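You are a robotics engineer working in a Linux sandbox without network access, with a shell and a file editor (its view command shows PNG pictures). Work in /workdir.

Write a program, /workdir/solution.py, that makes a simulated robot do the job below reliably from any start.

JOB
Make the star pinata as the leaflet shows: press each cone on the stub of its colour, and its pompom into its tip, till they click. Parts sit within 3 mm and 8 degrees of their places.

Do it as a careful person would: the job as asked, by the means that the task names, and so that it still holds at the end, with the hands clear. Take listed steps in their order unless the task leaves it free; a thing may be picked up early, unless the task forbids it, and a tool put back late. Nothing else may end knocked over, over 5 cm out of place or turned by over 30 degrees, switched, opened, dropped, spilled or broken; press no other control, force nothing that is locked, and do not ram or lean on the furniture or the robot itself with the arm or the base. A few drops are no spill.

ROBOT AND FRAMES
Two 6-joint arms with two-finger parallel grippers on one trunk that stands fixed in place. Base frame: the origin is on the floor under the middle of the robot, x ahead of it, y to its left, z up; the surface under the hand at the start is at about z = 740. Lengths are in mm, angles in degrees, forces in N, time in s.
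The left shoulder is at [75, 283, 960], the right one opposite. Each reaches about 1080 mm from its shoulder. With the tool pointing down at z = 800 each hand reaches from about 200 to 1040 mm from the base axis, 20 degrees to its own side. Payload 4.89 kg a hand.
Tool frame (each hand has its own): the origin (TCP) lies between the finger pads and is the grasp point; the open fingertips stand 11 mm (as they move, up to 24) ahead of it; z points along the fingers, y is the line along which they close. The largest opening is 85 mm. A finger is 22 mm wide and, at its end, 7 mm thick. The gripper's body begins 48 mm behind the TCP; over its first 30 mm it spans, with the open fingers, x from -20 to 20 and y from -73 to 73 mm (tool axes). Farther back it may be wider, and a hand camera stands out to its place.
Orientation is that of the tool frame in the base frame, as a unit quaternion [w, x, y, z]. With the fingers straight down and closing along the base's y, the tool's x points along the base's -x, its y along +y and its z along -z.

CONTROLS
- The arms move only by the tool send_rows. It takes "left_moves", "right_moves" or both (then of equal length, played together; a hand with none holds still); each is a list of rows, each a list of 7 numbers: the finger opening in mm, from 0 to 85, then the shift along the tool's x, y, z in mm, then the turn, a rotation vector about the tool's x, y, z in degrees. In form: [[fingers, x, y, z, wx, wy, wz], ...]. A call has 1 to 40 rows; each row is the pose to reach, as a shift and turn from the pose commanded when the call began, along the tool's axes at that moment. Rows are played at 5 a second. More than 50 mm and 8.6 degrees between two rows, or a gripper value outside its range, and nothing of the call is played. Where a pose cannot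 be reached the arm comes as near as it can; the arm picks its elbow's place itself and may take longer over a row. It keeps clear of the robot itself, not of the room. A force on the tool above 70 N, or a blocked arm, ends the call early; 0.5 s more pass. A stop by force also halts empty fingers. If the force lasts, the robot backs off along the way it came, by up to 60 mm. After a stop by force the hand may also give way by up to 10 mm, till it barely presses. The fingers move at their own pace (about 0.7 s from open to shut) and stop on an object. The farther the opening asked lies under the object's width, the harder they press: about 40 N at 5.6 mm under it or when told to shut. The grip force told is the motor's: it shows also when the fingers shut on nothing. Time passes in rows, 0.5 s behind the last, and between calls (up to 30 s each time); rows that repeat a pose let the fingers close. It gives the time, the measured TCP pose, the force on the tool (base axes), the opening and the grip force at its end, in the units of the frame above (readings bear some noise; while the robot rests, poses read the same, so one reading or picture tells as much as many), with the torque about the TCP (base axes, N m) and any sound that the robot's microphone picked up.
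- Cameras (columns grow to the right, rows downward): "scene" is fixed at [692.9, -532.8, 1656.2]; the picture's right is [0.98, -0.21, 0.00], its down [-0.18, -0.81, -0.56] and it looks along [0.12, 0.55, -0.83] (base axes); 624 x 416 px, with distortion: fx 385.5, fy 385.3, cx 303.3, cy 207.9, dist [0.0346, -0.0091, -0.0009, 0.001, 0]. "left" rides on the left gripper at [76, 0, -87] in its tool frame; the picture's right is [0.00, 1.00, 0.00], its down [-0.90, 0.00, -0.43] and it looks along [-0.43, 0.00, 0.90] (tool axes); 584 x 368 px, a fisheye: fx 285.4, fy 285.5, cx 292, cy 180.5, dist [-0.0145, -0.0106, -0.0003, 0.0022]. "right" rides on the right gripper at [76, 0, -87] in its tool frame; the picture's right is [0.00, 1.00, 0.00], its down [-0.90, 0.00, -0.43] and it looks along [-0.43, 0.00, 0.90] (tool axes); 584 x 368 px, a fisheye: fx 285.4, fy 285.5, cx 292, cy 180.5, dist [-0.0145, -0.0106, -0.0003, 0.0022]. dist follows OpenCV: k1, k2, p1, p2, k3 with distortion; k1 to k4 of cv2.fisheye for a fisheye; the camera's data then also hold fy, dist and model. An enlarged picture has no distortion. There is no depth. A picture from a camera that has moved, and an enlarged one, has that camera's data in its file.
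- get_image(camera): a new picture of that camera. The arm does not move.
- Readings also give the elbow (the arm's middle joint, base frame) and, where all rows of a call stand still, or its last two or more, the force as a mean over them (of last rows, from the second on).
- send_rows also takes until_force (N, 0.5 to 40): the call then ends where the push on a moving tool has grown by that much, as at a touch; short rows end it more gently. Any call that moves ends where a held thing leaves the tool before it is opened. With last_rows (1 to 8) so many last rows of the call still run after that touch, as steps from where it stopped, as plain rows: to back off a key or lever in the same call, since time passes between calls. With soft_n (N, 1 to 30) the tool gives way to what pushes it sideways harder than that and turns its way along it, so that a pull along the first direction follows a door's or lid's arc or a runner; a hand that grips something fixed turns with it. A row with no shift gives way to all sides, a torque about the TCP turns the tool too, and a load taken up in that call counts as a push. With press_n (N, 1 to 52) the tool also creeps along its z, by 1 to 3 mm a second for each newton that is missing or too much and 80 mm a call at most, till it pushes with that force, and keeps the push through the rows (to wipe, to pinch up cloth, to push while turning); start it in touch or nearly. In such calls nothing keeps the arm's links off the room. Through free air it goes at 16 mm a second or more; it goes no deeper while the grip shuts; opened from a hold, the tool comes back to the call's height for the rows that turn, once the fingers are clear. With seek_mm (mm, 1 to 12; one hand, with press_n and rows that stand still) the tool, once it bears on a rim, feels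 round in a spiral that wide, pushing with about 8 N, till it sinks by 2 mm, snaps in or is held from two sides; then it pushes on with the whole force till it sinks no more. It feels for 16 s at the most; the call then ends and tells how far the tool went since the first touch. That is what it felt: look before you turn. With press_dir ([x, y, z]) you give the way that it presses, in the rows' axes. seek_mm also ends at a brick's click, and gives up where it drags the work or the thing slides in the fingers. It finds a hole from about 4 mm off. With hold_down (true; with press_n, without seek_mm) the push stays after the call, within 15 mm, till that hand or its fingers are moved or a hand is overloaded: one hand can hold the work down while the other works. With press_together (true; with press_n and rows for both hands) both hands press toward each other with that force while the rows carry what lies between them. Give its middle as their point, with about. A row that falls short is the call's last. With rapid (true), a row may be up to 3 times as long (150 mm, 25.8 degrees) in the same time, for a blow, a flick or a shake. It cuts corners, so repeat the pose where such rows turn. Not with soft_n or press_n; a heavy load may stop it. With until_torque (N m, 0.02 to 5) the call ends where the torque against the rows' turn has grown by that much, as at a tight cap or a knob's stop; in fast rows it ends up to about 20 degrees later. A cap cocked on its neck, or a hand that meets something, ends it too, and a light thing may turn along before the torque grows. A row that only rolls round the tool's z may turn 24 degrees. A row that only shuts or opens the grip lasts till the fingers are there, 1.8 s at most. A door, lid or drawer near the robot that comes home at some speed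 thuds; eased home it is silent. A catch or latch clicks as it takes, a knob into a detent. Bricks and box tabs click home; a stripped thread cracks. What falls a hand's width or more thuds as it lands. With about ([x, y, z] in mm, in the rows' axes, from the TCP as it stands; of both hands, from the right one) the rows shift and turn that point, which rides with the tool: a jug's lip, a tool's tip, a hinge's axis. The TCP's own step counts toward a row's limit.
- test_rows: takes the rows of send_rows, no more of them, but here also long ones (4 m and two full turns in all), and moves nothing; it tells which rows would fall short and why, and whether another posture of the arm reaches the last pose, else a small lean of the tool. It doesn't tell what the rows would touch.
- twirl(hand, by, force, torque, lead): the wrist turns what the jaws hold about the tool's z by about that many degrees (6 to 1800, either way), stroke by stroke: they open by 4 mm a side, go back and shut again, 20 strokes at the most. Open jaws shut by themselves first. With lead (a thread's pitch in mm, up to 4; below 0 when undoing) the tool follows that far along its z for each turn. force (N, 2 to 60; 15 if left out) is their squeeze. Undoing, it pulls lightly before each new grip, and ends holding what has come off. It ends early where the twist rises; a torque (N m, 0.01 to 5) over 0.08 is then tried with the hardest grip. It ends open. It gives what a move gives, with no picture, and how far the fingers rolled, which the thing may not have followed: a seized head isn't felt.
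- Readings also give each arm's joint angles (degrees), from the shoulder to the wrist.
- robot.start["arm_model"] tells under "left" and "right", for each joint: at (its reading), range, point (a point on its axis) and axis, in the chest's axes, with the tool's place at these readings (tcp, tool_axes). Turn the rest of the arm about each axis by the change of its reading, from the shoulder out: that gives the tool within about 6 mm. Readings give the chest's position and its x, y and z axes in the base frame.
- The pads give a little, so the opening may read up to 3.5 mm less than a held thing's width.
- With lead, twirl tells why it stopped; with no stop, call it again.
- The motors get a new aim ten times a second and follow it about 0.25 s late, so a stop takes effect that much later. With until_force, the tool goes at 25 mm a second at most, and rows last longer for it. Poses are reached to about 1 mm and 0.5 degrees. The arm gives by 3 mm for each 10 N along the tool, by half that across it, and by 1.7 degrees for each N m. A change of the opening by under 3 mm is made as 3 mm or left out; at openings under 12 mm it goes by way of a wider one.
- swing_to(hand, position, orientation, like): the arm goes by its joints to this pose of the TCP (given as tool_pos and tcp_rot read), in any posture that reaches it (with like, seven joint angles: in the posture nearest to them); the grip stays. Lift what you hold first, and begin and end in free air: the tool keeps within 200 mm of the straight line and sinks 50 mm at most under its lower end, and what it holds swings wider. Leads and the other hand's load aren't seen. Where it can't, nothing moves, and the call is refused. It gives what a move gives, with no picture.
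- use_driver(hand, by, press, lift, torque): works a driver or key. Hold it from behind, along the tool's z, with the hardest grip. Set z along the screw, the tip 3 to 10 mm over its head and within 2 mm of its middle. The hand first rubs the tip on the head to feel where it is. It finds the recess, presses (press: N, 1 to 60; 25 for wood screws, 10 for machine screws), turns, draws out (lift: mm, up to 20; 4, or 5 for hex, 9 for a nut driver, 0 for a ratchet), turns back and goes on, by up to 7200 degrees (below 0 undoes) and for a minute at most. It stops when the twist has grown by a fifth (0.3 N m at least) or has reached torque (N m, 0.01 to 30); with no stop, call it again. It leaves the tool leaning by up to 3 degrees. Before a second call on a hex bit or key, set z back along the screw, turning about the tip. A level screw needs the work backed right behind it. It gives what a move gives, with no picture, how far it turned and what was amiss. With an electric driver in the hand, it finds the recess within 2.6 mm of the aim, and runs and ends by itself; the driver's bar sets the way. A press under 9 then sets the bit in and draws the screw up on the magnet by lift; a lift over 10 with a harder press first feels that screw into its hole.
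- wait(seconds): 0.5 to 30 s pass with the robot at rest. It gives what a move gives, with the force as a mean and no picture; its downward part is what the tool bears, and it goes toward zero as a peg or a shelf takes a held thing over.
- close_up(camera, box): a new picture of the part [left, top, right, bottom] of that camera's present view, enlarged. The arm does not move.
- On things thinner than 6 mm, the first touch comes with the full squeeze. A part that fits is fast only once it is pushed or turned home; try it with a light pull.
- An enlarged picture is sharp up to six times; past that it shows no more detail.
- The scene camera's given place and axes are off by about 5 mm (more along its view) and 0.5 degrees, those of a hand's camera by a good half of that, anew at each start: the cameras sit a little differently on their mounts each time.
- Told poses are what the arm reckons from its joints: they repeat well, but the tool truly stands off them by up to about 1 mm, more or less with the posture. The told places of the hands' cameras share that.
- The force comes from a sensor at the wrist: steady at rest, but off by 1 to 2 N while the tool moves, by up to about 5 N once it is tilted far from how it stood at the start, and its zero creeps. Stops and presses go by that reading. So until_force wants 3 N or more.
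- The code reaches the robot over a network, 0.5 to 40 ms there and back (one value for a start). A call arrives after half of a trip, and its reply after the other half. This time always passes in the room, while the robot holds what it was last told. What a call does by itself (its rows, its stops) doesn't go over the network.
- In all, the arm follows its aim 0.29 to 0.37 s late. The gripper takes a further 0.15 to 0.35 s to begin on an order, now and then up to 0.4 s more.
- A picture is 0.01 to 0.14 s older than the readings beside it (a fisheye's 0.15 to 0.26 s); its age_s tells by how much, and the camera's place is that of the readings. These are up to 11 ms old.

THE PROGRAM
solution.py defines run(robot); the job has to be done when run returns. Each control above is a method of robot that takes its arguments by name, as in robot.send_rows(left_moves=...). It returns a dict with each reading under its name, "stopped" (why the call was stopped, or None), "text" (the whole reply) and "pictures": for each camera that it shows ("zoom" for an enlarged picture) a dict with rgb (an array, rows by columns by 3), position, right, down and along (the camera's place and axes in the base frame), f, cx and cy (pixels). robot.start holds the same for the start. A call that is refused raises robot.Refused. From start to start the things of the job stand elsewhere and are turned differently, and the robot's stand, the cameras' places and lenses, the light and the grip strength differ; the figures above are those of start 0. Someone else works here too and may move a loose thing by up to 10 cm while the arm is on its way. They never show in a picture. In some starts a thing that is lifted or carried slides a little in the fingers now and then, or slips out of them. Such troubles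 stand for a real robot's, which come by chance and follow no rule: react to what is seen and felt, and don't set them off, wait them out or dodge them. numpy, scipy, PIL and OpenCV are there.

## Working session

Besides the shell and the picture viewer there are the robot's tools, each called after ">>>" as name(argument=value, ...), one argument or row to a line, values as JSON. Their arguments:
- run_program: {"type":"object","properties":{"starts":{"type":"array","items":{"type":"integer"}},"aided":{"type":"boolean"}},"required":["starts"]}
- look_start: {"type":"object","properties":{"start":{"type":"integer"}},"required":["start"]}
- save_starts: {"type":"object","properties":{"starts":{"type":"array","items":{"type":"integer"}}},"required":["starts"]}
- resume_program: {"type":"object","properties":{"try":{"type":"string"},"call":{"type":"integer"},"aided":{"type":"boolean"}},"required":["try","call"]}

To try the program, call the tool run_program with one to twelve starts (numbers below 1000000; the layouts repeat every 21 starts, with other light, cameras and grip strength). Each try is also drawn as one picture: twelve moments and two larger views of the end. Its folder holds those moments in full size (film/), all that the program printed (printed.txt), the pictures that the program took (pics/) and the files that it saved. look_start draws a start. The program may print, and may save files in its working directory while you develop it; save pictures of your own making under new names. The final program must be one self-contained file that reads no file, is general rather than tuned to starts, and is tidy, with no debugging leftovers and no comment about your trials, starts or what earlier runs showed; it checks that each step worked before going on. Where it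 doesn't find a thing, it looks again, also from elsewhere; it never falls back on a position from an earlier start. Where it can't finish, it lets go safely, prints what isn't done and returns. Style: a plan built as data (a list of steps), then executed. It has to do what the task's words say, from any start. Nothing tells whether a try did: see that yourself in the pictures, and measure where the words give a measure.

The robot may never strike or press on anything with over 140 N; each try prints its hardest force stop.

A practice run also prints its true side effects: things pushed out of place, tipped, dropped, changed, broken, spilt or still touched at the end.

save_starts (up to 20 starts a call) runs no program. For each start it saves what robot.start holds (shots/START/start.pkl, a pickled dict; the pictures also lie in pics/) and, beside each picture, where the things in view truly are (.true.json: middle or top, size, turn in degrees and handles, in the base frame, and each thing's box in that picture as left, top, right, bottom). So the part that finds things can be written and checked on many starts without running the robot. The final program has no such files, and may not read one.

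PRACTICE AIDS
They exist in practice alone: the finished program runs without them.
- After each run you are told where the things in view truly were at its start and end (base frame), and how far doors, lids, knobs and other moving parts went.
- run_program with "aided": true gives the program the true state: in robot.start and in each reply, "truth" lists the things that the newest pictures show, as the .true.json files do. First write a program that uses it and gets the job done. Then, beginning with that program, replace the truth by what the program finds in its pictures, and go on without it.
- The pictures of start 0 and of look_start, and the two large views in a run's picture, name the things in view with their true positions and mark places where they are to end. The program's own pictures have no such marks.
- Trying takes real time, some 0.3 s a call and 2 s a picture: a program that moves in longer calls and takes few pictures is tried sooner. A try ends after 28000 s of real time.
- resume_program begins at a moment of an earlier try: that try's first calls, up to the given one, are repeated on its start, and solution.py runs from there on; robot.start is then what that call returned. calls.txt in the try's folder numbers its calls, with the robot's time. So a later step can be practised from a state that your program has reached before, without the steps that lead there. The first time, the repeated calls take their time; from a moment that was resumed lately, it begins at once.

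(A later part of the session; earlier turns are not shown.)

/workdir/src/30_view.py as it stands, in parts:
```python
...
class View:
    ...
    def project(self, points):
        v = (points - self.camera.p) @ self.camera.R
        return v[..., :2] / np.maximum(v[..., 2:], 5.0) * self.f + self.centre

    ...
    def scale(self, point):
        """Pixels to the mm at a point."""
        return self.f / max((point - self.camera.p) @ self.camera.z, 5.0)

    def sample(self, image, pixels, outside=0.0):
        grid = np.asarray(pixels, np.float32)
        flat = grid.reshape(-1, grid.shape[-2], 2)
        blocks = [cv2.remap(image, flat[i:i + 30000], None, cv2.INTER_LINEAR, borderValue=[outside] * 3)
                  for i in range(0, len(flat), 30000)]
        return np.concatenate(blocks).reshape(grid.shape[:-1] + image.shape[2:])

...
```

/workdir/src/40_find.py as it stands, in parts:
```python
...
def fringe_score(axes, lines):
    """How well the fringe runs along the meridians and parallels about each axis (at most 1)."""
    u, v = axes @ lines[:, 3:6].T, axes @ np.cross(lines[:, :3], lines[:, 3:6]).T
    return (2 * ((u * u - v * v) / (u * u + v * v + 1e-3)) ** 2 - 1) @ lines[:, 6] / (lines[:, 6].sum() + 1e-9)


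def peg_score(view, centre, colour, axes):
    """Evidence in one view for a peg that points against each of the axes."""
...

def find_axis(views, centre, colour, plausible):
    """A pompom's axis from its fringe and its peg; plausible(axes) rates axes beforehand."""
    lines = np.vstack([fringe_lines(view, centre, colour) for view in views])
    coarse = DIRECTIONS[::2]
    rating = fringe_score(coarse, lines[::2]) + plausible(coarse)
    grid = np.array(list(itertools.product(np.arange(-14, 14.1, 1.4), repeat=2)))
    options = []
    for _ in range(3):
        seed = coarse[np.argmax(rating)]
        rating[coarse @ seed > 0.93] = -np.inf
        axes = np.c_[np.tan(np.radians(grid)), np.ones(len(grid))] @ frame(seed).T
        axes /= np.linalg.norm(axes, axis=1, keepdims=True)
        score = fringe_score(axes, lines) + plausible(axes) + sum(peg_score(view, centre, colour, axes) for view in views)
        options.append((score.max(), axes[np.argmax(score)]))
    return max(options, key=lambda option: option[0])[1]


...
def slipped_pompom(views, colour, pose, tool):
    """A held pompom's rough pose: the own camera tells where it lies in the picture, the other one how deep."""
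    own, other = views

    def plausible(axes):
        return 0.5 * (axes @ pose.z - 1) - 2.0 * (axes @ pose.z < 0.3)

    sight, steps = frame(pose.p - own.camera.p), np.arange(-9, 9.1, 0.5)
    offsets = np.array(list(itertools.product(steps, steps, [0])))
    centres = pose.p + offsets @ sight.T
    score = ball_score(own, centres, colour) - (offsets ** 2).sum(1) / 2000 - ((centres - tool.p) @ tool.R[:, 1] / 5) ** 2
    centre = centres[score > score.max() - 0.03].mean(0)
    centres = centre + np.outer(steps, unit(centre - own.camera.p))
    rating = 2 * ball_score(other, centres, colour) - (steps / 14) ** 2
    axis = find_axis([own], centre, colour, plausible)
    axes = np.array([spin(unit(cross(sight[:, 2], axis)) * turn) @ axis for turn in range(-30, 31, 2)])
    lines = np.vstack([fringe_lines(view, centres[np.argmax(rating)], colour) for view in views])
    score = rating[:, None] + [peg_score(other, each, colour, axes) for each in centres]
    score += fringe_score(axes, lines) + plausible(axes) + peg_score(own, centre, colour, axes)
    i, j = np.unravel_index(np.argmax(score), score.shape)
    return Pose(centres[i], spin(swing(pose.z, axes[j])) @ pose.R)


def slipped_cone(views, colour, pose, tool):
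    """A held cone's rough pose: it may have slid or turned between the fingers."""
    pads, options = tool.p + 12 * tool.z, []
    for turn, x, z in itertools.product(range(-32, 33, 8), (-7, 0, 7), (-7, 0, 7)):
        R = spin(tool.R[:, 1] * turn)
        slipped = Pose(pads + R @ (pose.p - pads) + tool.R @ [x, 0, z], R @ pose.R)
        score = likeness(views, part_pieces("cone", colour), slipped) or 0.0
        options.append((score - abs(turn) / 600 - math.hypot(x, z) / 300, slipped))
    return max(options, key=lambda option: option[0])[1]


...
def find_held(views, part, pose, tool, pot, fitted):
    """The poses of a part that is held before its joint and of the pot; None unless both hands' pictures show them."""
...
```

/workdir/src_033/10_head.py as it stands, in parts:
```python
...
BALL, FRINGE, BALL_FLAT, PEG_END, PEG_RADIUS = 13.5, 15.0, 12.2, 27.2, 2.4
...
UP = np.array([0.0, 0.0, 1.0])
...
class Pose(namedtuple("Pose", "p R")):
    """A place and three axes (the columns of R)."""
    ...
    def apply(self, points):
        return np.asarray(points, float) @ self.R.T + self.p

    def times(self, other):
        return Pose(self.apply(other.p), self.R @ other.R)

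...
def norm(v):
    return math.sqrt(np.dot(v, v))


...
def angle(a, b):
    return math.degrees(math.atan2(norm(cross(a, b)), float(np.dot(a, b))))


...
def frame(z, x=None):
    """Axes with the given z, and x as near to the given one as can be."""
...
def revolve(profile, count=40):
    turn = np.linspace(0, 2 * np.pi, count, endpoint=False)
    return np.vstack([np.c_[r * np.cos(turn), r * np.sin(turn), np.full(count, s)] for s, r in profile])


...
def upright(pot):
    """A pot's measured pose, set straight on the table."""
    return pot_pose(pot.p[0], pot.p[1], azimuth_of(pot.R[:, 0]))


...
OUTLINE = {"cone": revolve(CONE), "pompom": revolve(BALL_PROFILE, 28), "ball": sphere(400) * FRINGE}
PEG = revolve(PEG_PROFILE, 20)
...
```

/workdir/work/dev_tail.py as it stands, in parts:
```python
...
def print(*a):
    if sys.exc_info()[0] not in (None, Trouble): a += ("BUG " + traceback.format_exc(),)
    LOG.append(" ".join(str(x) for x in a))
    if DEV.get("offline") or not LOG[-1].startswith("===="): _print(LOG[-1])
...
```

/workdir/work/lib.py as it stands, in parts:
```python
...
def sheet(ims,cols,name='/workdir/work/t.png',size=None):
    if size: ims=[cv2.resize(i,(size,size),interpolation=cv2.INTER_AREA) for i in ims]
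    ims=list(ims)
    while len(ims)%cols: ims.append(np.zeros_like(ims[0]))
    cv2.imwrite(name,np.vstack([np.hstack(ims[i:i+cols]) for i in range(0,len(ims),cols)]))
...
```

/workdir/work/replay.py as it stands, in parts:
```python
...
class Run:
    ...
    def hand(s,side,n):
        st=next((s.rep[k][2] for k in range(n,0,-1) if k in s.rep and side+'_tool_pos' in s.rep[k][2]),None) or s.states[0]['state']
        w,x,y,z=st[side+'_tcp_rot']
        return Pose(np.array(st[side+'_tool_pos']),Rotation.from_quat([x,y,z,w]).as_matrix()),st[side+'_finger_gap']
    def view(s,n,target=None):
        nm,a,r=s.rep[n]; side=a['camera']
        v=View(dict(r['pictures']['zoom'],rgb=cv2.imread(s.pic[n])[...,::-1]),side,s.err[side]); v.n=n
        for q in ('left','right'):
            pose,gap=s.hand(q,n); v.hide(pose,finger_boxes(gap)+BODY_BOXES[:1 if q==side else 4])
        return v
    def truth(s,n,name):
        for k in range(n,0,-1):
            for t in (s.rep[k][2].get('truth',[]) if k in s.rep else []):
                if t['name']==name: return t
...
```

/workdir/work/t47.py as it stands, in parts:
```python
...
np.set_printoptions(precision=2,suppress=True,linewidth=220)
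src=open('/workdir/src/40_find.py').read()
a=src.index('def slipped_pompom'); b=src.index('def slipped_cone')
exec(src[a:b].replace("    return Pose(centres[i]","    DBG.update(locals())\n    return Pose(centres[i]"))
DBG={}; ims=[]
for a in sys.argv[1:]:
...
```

View /workdir/work/t.png

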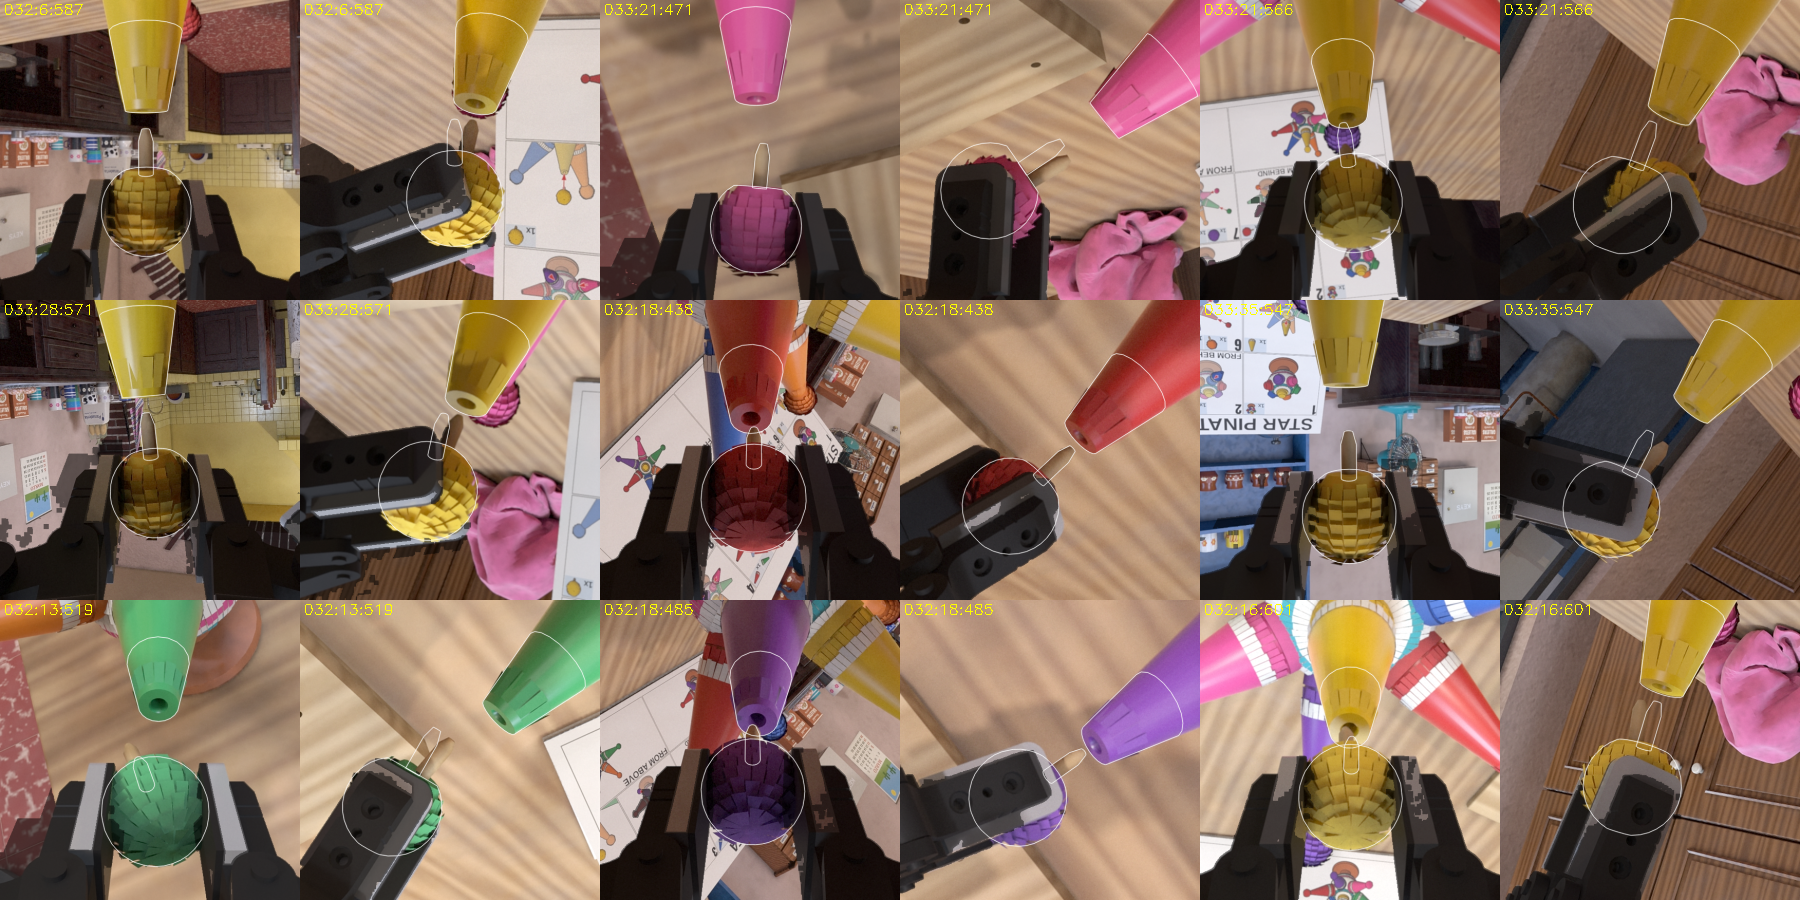

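```bash
cd /workdir; cat > work/t48.py <<'E'
exec(open('/workdir/work/replay.py').read())
np.set_printoptions(precision=1,suppress=True,linewidth=220)
W={}
def ball_score(view, centres, colour):
    ring, score = revolve([(0, 1.0)], 36) @ frame(view.camera.p - centres[0]).T, 0.0
    w=W['own'] if len(centres)>100 else W['other']
    for radius in (9.0, 11.0, 12.5, 15.8, 17.5, 19.5):
        pixels = view.project(centres[:, None] + radius * ring)
        tinted = view.sample(view.mask[colour], pixels) > 0
        wrong = ~tinted * (1-(1-w)*(view.sample(view.hands, pixels) > 0)) if radius < BALL else tinted
        score -= (wrong * (view.sample(view.hidden, pixels, 1) == 0)).mean(1)
    return score
_sp=slipped_pompom
def slipped_pompom(*a):
    W['rough']=_sp(*a); return W['rough']
for a in sys.argv[1:]:
    run,s,n0=a.split(':'); n0=int(n0); R=Run(f'{run}_start{s}')
    d=[d for k,n,d in R.notes if k=='measure' and n==n0][0]; part,load=d['load']; t=R.truth(n0+1,f'{part[1]} {part[0]}')
    out=[]
    for W['own'],W['other'] in ((1,1),(0,0),(1,0),(1,.3),(.4,.4)):
        vs=[R.view(n0),R.view(n0+1)]; tool=R.hand(vs[0].side,n0)[0]
        r=find_held(vs,part,tool.times(load),tool,upright(d['pot']),d['fitted'])
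        f=lambda p:'%.1f/%+.0f'%(norm(p.p-6.1*p.z-t['centre']),angle(p.z,UP)-t['tilt'])
        out.append(f(W['rough'])+' > '+(f(r[0]) if r else 'unseen'))
    print(a,' | '.join('%-18s'%o for o in out),flush=True)
E
(python work/t48.py 032:6:587 033:21:471 033:21:557 033:21:566 033:28:571 032:18:438 > /tmp/a.txt &  python work/t48.py 033:35:547 032:13:519 032:18:485 032:16:601 032:16:598 032:18:475 033:21:377 032:1:355 > /tmp/b.txt; wait); cat /tmp/a.txt /tmp/b.txt
```

```text
032:6:587 2.4/+0 > 0.6/-0    | 3.3/+8 > 2.2/+12   | 2.4/+0 > 0.6/-0    | 2.4/+0 > 0.6/-0    | 3.3/+8 > 2.2/+12  
033:21:471 3.4/-14 > 2.4/-3   | 3.7/-14 > 4.9/-4   | 3.7/-14 > 4.9/-4   | 1.8/-10 > 2.4/-3   | 3.0/-14 > 2.4/-3  
033:21:557 9.9/+3 > 8.6/+6    | 0.7/-0 > 1.5/-0    | 0.7/-0 > 1.5/-0    | 0.7/-0 > 1.5/-0    | 0.7/-0 > 1.5/-0   
033:21:566 12.3/-8 > 13.6/-11 | 12.9/-13 > 13.4/-13 | 12.7/-13 > 12.0/-13 | 12.7/-13 > 12.0/-13 | 12.7/-13 > 12.0/-13
033:28:571 3.3/+4 > 2.0/+1    | 3.2/+6 > 3.3/+10   | 3.2/+6 > 3.3/+10   | 3.2/+6 > 3.3/+10   | 3.2/+6 > 3.3/+10  
032:18:438 2.7/-1 > 2.0/+0    | 2.7/-1 > 2.0/+0    | 2.7/-1 > 2.0/+0    | 2.7/-1 > 2.0/+0    | 2.7/-1 > 2.0/+0   
033:35:547 2.4/+6 > 1.0/+1    | 1.2/+13 > 1.9/+12  | 1.2/+13 > 1.9/+12  | 2.4/+6 > 1.0/+1    | 2.4/+6 > 1.0/+1   
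032:13:519 2.9/-13 > 2.0/-15  | 2.9/-13 > 2.0/-15  | 2.9/-13 > 2.0/-15  | 2.9/-13 > 2.0/-15  | 2.9/-13 > 2.0/-15 
032:18:485 2.0/-4 > 2.6/-2    | 2.0/-4 > 2.6/-2    | 2.0/-4 > 2.6/-2    | 2.0/-4 > 2.6/-2    | 2.0/-4 > 2.6/-2   
032:16:601 1.9/-7 > 1.9/-8    | 1.9/-7 > 1.9/-8    | 1.9/-7 > 1.9/-8    | 1.9/-7 > 1.9/-8    | 1.9/-7 > 1.9/-8   
032:16:598 1.9/+8 > 2.3/+7    | 2.7/+4 > 2.7/+6    | 2.7/+4 > 2.7/+6    | 2.7/+4 > 2.7/+6    | 2.7/+4 > 2.7/+6   
032:18:475 3.9/-1 > 3.0/-9    | 2.4/-3 > 3.9/-2    | 2.4/-3 > 3.9/-2    | 1.7/+1 > unseen    | 1.7/+1 > unseen   
033:21:377 2.2/-5 > 0.9/-6    | 0.7/-8 > 0.9/-7    | 0.7/-8 > 0.9/-7    | 0.7/-8 > 0.9/-7    | 0.7/-8 > 0.9/-7   
032:1:355 0.7/-3 > 1.1/-5    | 1.0/-3 > 1.1/-5    | 1.0/-3 > 1.1/-5    | 0.7/-3 > 1.1/-5    | 0.7/-3 > 1.1/-5   
```

```bash
cd /workdir; cat > work/t49.py <<'E'
exec(open('/workdir/work/replay.py').read())
np.set_printoptions(precision=2,suppress=True,linewidth=220)
src=open('/workdir/src/40_find.py').read()
a=src.index('def slipped_pompom'); b=src.index('def slipped_cone')
exec(src[a:b].replace("    return Pose(centres[i]","    DBG.update(locals())\n    return Pose(centres[i]"))
DBG={}; ims=[]
for a in sys.argv[1:]:
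    run,s,n0=a.split(':'); n0=int(n0); R=Run(f'{run}_start{s}')
    d=[d for k,n,d in R.notes if k=='measure' and n==n0][0]; part,load=d['load']; t=R.truth(n0+1,f'{part[1]} {part[0]}')
    vs=[R.view(n0),R.view(n0+1)]; tool=R.hand(vs[0].side,n0)[0]
    r=find_held(vs,part,tool.times(load),tool,upright(d['pot']),d['fitted'])
    D_=DBG; v=D_['other']; C=D_['centres']; AX=D_['axes']; col=part[1]
    P=np.array([peg_score(v,c,col,AX) for c in C]); F=fringe_score(AX,D_['lines']); Pl=D_['plausible'](AX); O=peg_score(D_['own'],D_['centre'],col,AX)
    i,j=D_['i'],D_['j']; k,l=np.unravel_index(np.argmax(P),P.shape)
    E=np.linalg.norm(C[:,None]-6.1*AX[None]-t['centre'],axis=2)
    for nm,(i,j) in (('chosen',(i,j)),('bestpeg',(k,l))):
        print(a,nm,i,j,'rating %.2f peg %.2f fringe %.2f plaus %.2f own %.2f'%(D_['rating'][i],P[i,j],F[j],Pl[j],O[j]),'err %.1f tilt %+.0f'%(E[i,j],angle(AX[j],UP)-t['tilt']))
    c=v.project(D_['centre']-12*AX[15]); w=int(25*v.scale(D_['centre']))
    im=(np.clip(v.rgb[...,::-1],0,1)**0.7*255).astype(np.uint8).copy(); im[v.hidden>0]=im[v.hidden>0]//2+np.array([90,0,0],np.uint8)
    for (i,j),cc in (((D_['i'],D_['j']),(255,255,255)),((k,l),(0,255,0))):
        p=Pose(C[i],frame(AX[j]))
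        for pts in (p.apply(PEG),p.apply(OUTLINE['pompom'])):
            cv2.polylines(im,[np.round(cv2.convexHull(v.project(pts).astype(np.float32))[:,0]*8).astype(np.int32)],True,cc,1,cv2.LINE_AA,3)
    ims.append(cv2.putText(cv2.resize(cv2.getRectSubPix(im,(2*w,2*w),tuple(map(float,c))),(400,400)),a,(3,14),0,0.5,(0,255,255),1))
sheet(ims,4)
E
python work/t49.py 032:6:587 033:21:471 033:28:571 033:35:547 032:13:519 032:16:601 032:18:475 033:21:377
```

```text
032:6:587 chosen 16 5 rating -0.56 peg 0.18 fringe 0.20 plaus -0.01 own 0.73 err 3.3 tilt +8
032:6:587 bestpeg 14 6 rating -0.96 peg 0.38 fringe 0.21 plaus -0.00 own 0.64 err 3.9 tilt +6
033:21:471 chosen 22 14 rating -0.13 peg -0.02 fringe 0.28 plaus -0.01 own 0.43 err 3.7 tilt -14
033:21:471 bestpeg 34 4 rating -2.05 peg 0.24 fringe 0.20 plaus -0.02 own 0.28 err 7.4 tilt +6
033:28:571 chosen 16 8 rating -0.34 peg 0.13 fringe 0.28 plaus -0.00 own 0.73 err 3.2 tilt +6
033:28:571 bestpeg 1 21 rating -2.15 peg 0.37 fringe 0.27 plaus -0.03 own 0.55 err 7.5 tilt +18
033:35:547 chosen 22 12 rating -0.02 peg 0.16 fringe 0.42 plaus -0.01 own 0.73 err 1.2 tilt +13
033:35:547 bestpeg 34 22 rating -2.33 peg 0.57 fringe 0.44 plaus -0.00 own 0.12 err 7.5 tilt +7
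032:13:519 chosen 21 14 rating -0.01 peg 0.17 fringe 0.57 plaus -0.03 own 0.00 err 2.9 tilt -13
032:13:519 bestpeg 21 8 rating -0.01 peg 0.44 fringe 0.24 plaus -0.02 own -0.07 err 2.5 tilt -1
032:16:601 chosen 19 12 rating -0.11 peg 0.76 fringe 0.37 plaus -0.00 own 0.00 err 1.9 tilt -7
032:16:601 bestpeg 19 12 rating -0.11 peg 0.76 fringe 0.37 plaus -0.00 own 0.00 err 1.9 tilt -7
032:18:475 chosen 16 14 rating -0.12 peg -0.01 fringe 0.31 plaus -0.00 own 0.37 err 2.4 tilt -3
032:18:475 bestpeg 33 2 rating -1.95 peg 0.28 fringe 0.21 plaus -0.07 own 0.05 err 5.0 tilt -7
033:21:377 chosen 16 13 rating -0.17 peg 0.26 fringe 0.33 plaus -0.00 own 0.08 err 0.7 tilt -8
033:21:377 bestpeg 18 11 rating -0.44 peg 0.35 fringe 0.33 plaus -0.01 own -0.02 err 0.4 tilt -10
```

View /workdir/work/t.png

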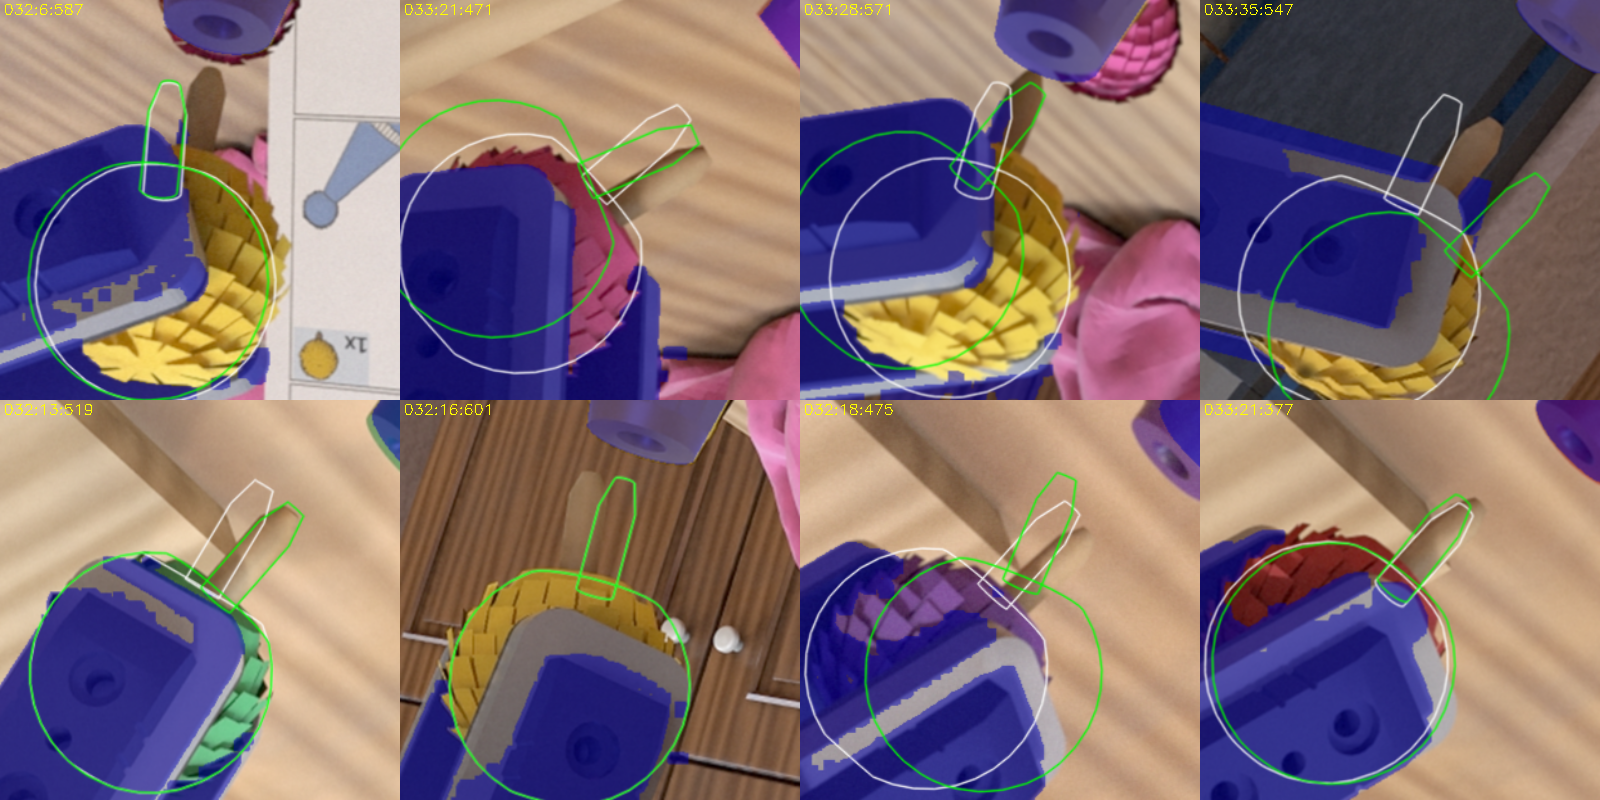

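```bash
cd /workdir; sed -i 's|    for (i,j),cc in|    im[v.mask[col]>0]=im[v.mask[col]>0]//2+np.array([0,110,0],np.uint8)\n    for (i,j),cc in|' work/t49.py; python work/t49.py 032:6:587 033:21:471 033:28:571 033:35:547 032:13:519 032:16:601 032:18:475 033:21:377 >/dev/null
```

```text
(no output)
```

View /workdir/work/t.png

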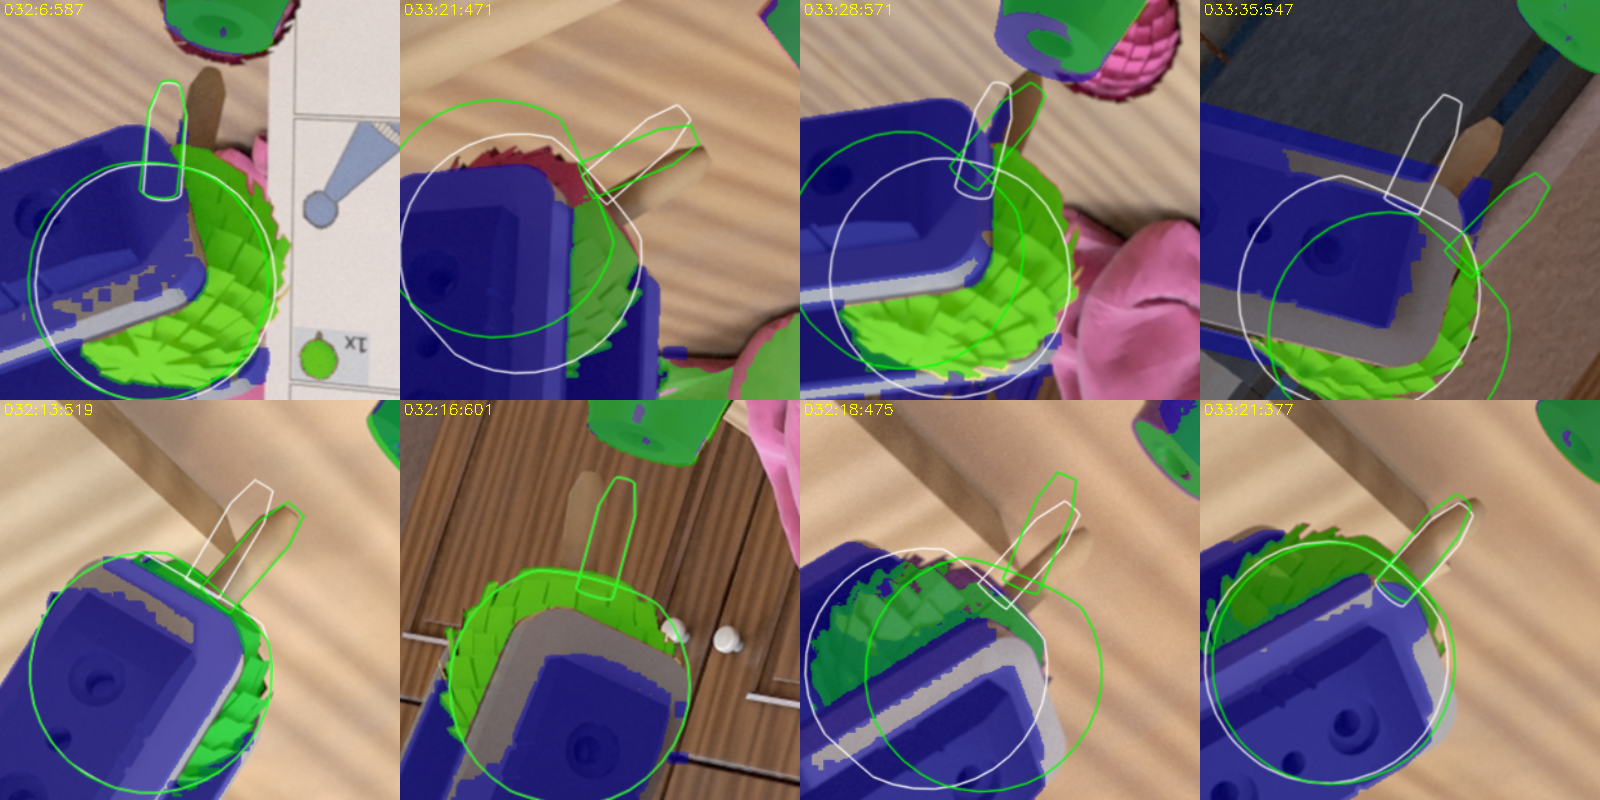

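```bash
cd /workdir && ls && wc -l src/*.py && cat build.sh && cat src/10_head.py
```

```text
build.sh
pics
runs
shots
solution.py
src
src_031
src_032
src_033
start0
work
   232 src/10_head.py
   356 src/20_space.py
   225 src/30_view.py
   379 src/40_find.py
   376 src/50_plan.py
   567 src/60_work.py
  2135 total
#!/bin/bash
# build.sh            -> final solution.py
# build.sh dev [state.pkl|-] [steps python list] [attempts] -> with logging / resume
cd /workdir; cat src/*.py > solution.py
if [ "$1" = dev ]; then
  cat work/dev_tail.py >> solution.py
  if [ -n "$2" ] && [ "$2" != - ]; then python -c "
import sys,base64,zlib,pickle
b=open('$2','rb').read(); print('RESUME = %r'%base64.b64encode(zlib.compress(b))); print('resume at call',pickle.loads(b)['n'],file=sys.stderr)" >> solution.py; fi
  [ -n "$3" ] && [ "$3" != - ] && echo "STEPS = $3" >> solution.py
  [ -n "$4" ] && echo "ATTEMPTS = $4" >> solution.py
fi
python -m pyflakes solution.py 2>/dev/null; python -c "compile(open('/workdir/solution.py').read(),'s','exec')"; wc -l solution.py
"""Builds the star pinata.

For each part, the hand on its side is the worker and the other one the helper. The helper
turns the pot by its top till the part's joint faces the worker. The worker takes the part,
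lines it up under both hands' cameras and slides it on. Then the helper backs the pot at the
opposite spike, and both push till the part clicks.  Lengths are in mm, angles in degrees.
"""
import copy
import itertools
import math
from collections import namedtuple

import cv2
import numpy as np
from scipy.optimize import least_squares
from scipy.spatial.transform import Rotation

# The leaflet's steps, in its order.
PLAN = [
    ("survey",),
    ("calibrate",),
    ("station", "cone"),
    ("fit", "cone", "orange"),
    ("fit", "cone", "blue"),
    ("fit", "cone", "green"),
    ("fit", "cone", "red"),
    ("fit", "cone", "purple"),
    ("fit", "cone", "pink"),
    ("fit", "cone", "yellow"),
    ("station", "pompom"),
    ("fit", "pompom", "orange"),
    ("fit", "pompom", "blue"),
    ("fit", "pompom", "red"),
    ("fit", "pompom", "purple"),
    ("fit", "pompom", "pink"),
    ("fit", "pompom", "green"),
    ("fit", "pompom", "yellow"),
    ("inspect",),
]

# Hue, its tolerance and the least saturation of each colour.
COLOURS = {
    "orange": (21, 11, 0.64),
    "blue": (224, 17, 0.38),
    "red": (1, 13.5, 0.54),
    "purple": (271, 21, 0.32),
    "pink": (-29, 16, 0.42),
    "green": (124, 46, 0.30),
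    "yellow": (48, 12, 0.56),
}
# Likewise in the shade, where the table's light tints them, with the range of brightness.
SHADES = {
    "yellow": (32, 6, 0.74, 0.1, 0.65),
    "blue": (226, 20, 0.55, 0.04, 0.2),
    "purple": (288, 34, 0.55, 0.04, 0.2),
    "green": (120, 40, 0.5, 0.04, 0.2),
}
RING = ["orange", "blue", "red", "purple", "pink", "green"]  # clockwise from above
TOP = "yellow"

# The kit. Profiles are (place along the axis, radius); a stub's count from the pot's middle.
TABLE = 740.0
POT_HEIGHT, POT_RADIUS, STUB_RISE = 89.3, 55.0, 25.2
FLANGE = [(50.6, 23.4), (58.1, 23.4)]
PLUG = [(58.1, 18.0), (68.6, 18.0), (75.1, 14.1)]
CONE = [(0.0, 22.4), (15.0, 22.2), (91.8, 7.15)]
BAND = (8.9, 18.8)  # where a cone is white
BALL, FRINGE, BALL_FLAT, PEG_END, PEG_RADIUS = 13.5, 15.0, 12.2, 27.2, 2.4
BOARDS = {"cone": (220.0, 9.0), "pompom": (190.0, 22.0)}  # side and thickness
LEAFLET = (420.0, 297.0, 30.0)  # width, height and lean
SEAT = {"cone": FLANGE[1][0], "pompom": FLANGE[1][0] + CONE[-1][0] + BALL_FLAT}
OUTER_END = {"cone": CONE[-1][0], "pompom": BALL}
OVERLAP = {"cone": PLUG[-1][0] - PLUG[0][0], "pompom": PEG_END - BALL_FLAT}

PARTS = [(kind, colour) for kind in ("cone", "pompom") for colour in COLOURS]

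# The work.
ATTEMPTS = 5  # at each step
SURVEYS = [[(730, 130), (730, 400)], [(810, 250), (620, 280)], [(650, 0), (660, 580)]]  # places to look down from
CALIBRATION = [(0, 58, 360, 0), (-40, 50, 250, -50), (0, 42, 230, 0), (40, 55, 280, 60)]  # azimuth, rise, distance, roll
PUSHES = (9, 16, 21, 25, 29, 33, 35, 35)  # forces in N with which a part is pressed, till it clicks
GIVE = 0.38  # how far an arm yields to each newton
SQUEEZE = {"cone": 4.3, "pompom": 10.0}  # how far under a part's width the fingers are sent: card caves in under a full grip
APPROACH, LIFT, RELEASE = 45.0, 40.0, 11.0  # way in to a grasp, way up from it, opening to let go
STANDOFF, CLEAR = 14.0, 40.0  # where a part first stops before its joint, and the helper's fingers behind the pot
VIEWING = 80.0  # opening for a free view
SERVING = 100.0  # azimuth, towards the worker, of the stub that is served

UP = np.array([0.0, 0.0, 1.0])


class Trouble(Exception):
    """A step did not go as planned."""


# ------------------------------------------------------------------ geometry

class Pose(namedtuple("Pose", "p R")):
    """A place and three axes (the columns of R)."""

    @property
    def z(self):
        return self.R[:, 2]

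    def apply(self, points):
        return np.asarray(points, float) @ self.R.T + self.p

    def times(self, other):
        return Pose(self.apply(other.p), self.R @ other.R)

    def inverse(self):
        return Pose(-self.p @ self.R, self.R.T)

    def shifted(self, by):
        return Pose(self.p + by, self.R)

    def backed(self, by):
        return self.shifted(-by * self.z)


def norm(v):
    return math.sqrt(np.dot(v, v))


def unit(v):
    return np.asarray(v, float) / max(norm(v), 1e-9)


def cross(a, b):
    return np.array([a[1] * b[2] - a[2] * b[1], a[2] * b[0] - a[0] * b[2], a[0] * b[1] - a[1] * b[0]])


def wrap(degrees):
    return (degrees + 180.0) % 360.0 - 180.0


def heading(azimuth, rise=0.0):
    a, e = math.radians(azimuth), math.radians(rise)
    return np.array([math.cos(a) * math.cos(e), math.sin(a) * math.cos(e), math.sin(e)])


def azimuth_of(v):
    return math.degrees(math.atan2(v[1], v[0]))


def angle(a, b):
    return math.degrees(math.atan2(norm(cross(a, b)), float(np.dot(a, b))))


def spin(vector):
    """Rotation matrix of a rotation vector in degrees."""
    return cv2.Rodrigues(np.radians(np.asarray(vector, float)))[0]


def spin_of(R):
    return Rotation.from_matrix(R).as_rotvec(degrees=True)


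def swing(a, b):
    """Rotation vector of the least turn that takes direction a to b."""
    return unit(cross(a, b)) * angle(a, b)


def frame(z, x=None):
    """Axes with the given z, and x as near to the given one as can be."""
    z = unit(z)
    if x is None or norm(cross(z, x)) < 1e-4:
        x = np.eye(3)[np.argmin(np.abs(z))]
    x = unit(x - z * np.dot(x, z))
    return np.column_stack([x, cross(z, x), z])


def revolve(profile, count=40):
    turn = np.linspace(0, 2 * np.pi, count, endpoint=False)
    return np.vstack([np.c_[r * np.cos(turn), r * np.sin(turn), np.full(count, s)] for s, r in profile])


def sphere(count):
    """Evenly spread unit vectors."""
    z, turn = np.linspace(-1, 1, 2 * count + 1)[1::2], np.arange(count) * math.pi * (3 - math.sqrt(5))
    return np.c_[np.sqrt(1 - z * z) * np.cos(turn), np.sqrt(1 - z * z) * np.sin(turn), z]


def cone_radius(s):
    return float(np.interp(s, *zip(*CONE)))


def pot_pose(x, y, yaw):
    """The pot stands upright; its x axis points to the first stub of the ring."""
    return Pose(np.array([x, y, TABLE + POT_HEIGHT]), spin([0, 0, yaw]))


def upright(pot):
    """A pot's measured pose, set straight on the table."""
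    return pot_pose(pot.p[0], pot.p[1], azimuth_of(pot.R[:, 0]))


def stub_pose(colour, out=0.0):
    """A frame on a stub's axis, in the pot's frame; z points outward."""
    axis = UP if colour == TOP else heading(-60 * RING.index(colour), STUB_RISE)
    return Pose(axis * out, frame(axis, UP))


BALL_PROFILE = [(FRINGE * math.sin(t), FRINGE * math.cos(t)) for t in np.linspace(-0.95, 1.3, 14)]
PEG_PROFILE = [(-PEG_END, 1.3), (4.0 - PEG_END, PEG_RADIUS), (-BALL_FLAT, PEG_RADIUS)]
DIRECTIONS = sphere(6000)
OUTLINE = {"cone": revolve(CONE), "pompom": revolve(BALL_PROFILE, 28), "ball": sphere(400) * FRINGE}
PEG = revolve(PEG_PROFILE, 20)
STUB = revolve([(s - SEAT["cone"], r) for s, r in FLANGE + PLUG], 20)  # in the frame of its cone
TAKER = {"cone": STUB, "pompom": revolve([(65.0, cone_radius(65.0)), CONE[-1]], 20)}  # what takes a part, likewise
SEAMS = [revolve([(s, cone_radius(s)), (s + way, cone_radius(s + way))]) for s, way in zip(BAND, (-1, 1))]

# A convex piece of a body; or a seam: a ring where the colour ends, followed by a ring on its coloured side.
Piece = namedtuple("Piece", "points colour seam", defaults=[False])


def part_pieces(kind, colour):
    """The pieces of a cone, a pompom or just its ball; a peg has no colour of its own."""
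    extras = {"cone": [Piece(seam, colour, True) for seam in SEAMS], "pompom": [Piece(PEG, None)], "ball": []}
    return [Piece(OUTLINE[kind], colour)] + extras[kind]


def pot_pieces(fitted):
    """The coloured pieces of the pot with the parts that it bears."""
    pieces = []
    for colour in COLOURS:
        pieces.append(Piece(stub_pose(colour).apply(revolve(FLANGE)), colour))
        if ("cone", colour) not in fitted:
            pieces.append(Piece(stub_pose(colour).apply(revolve(PLUG)), colour))
    for kind, colour in fitted:
        pieces.append(Piece(stub_pose(colour, SEAT[kind]).apply(OUTLINE[kind]), colour))
    return pieces
```

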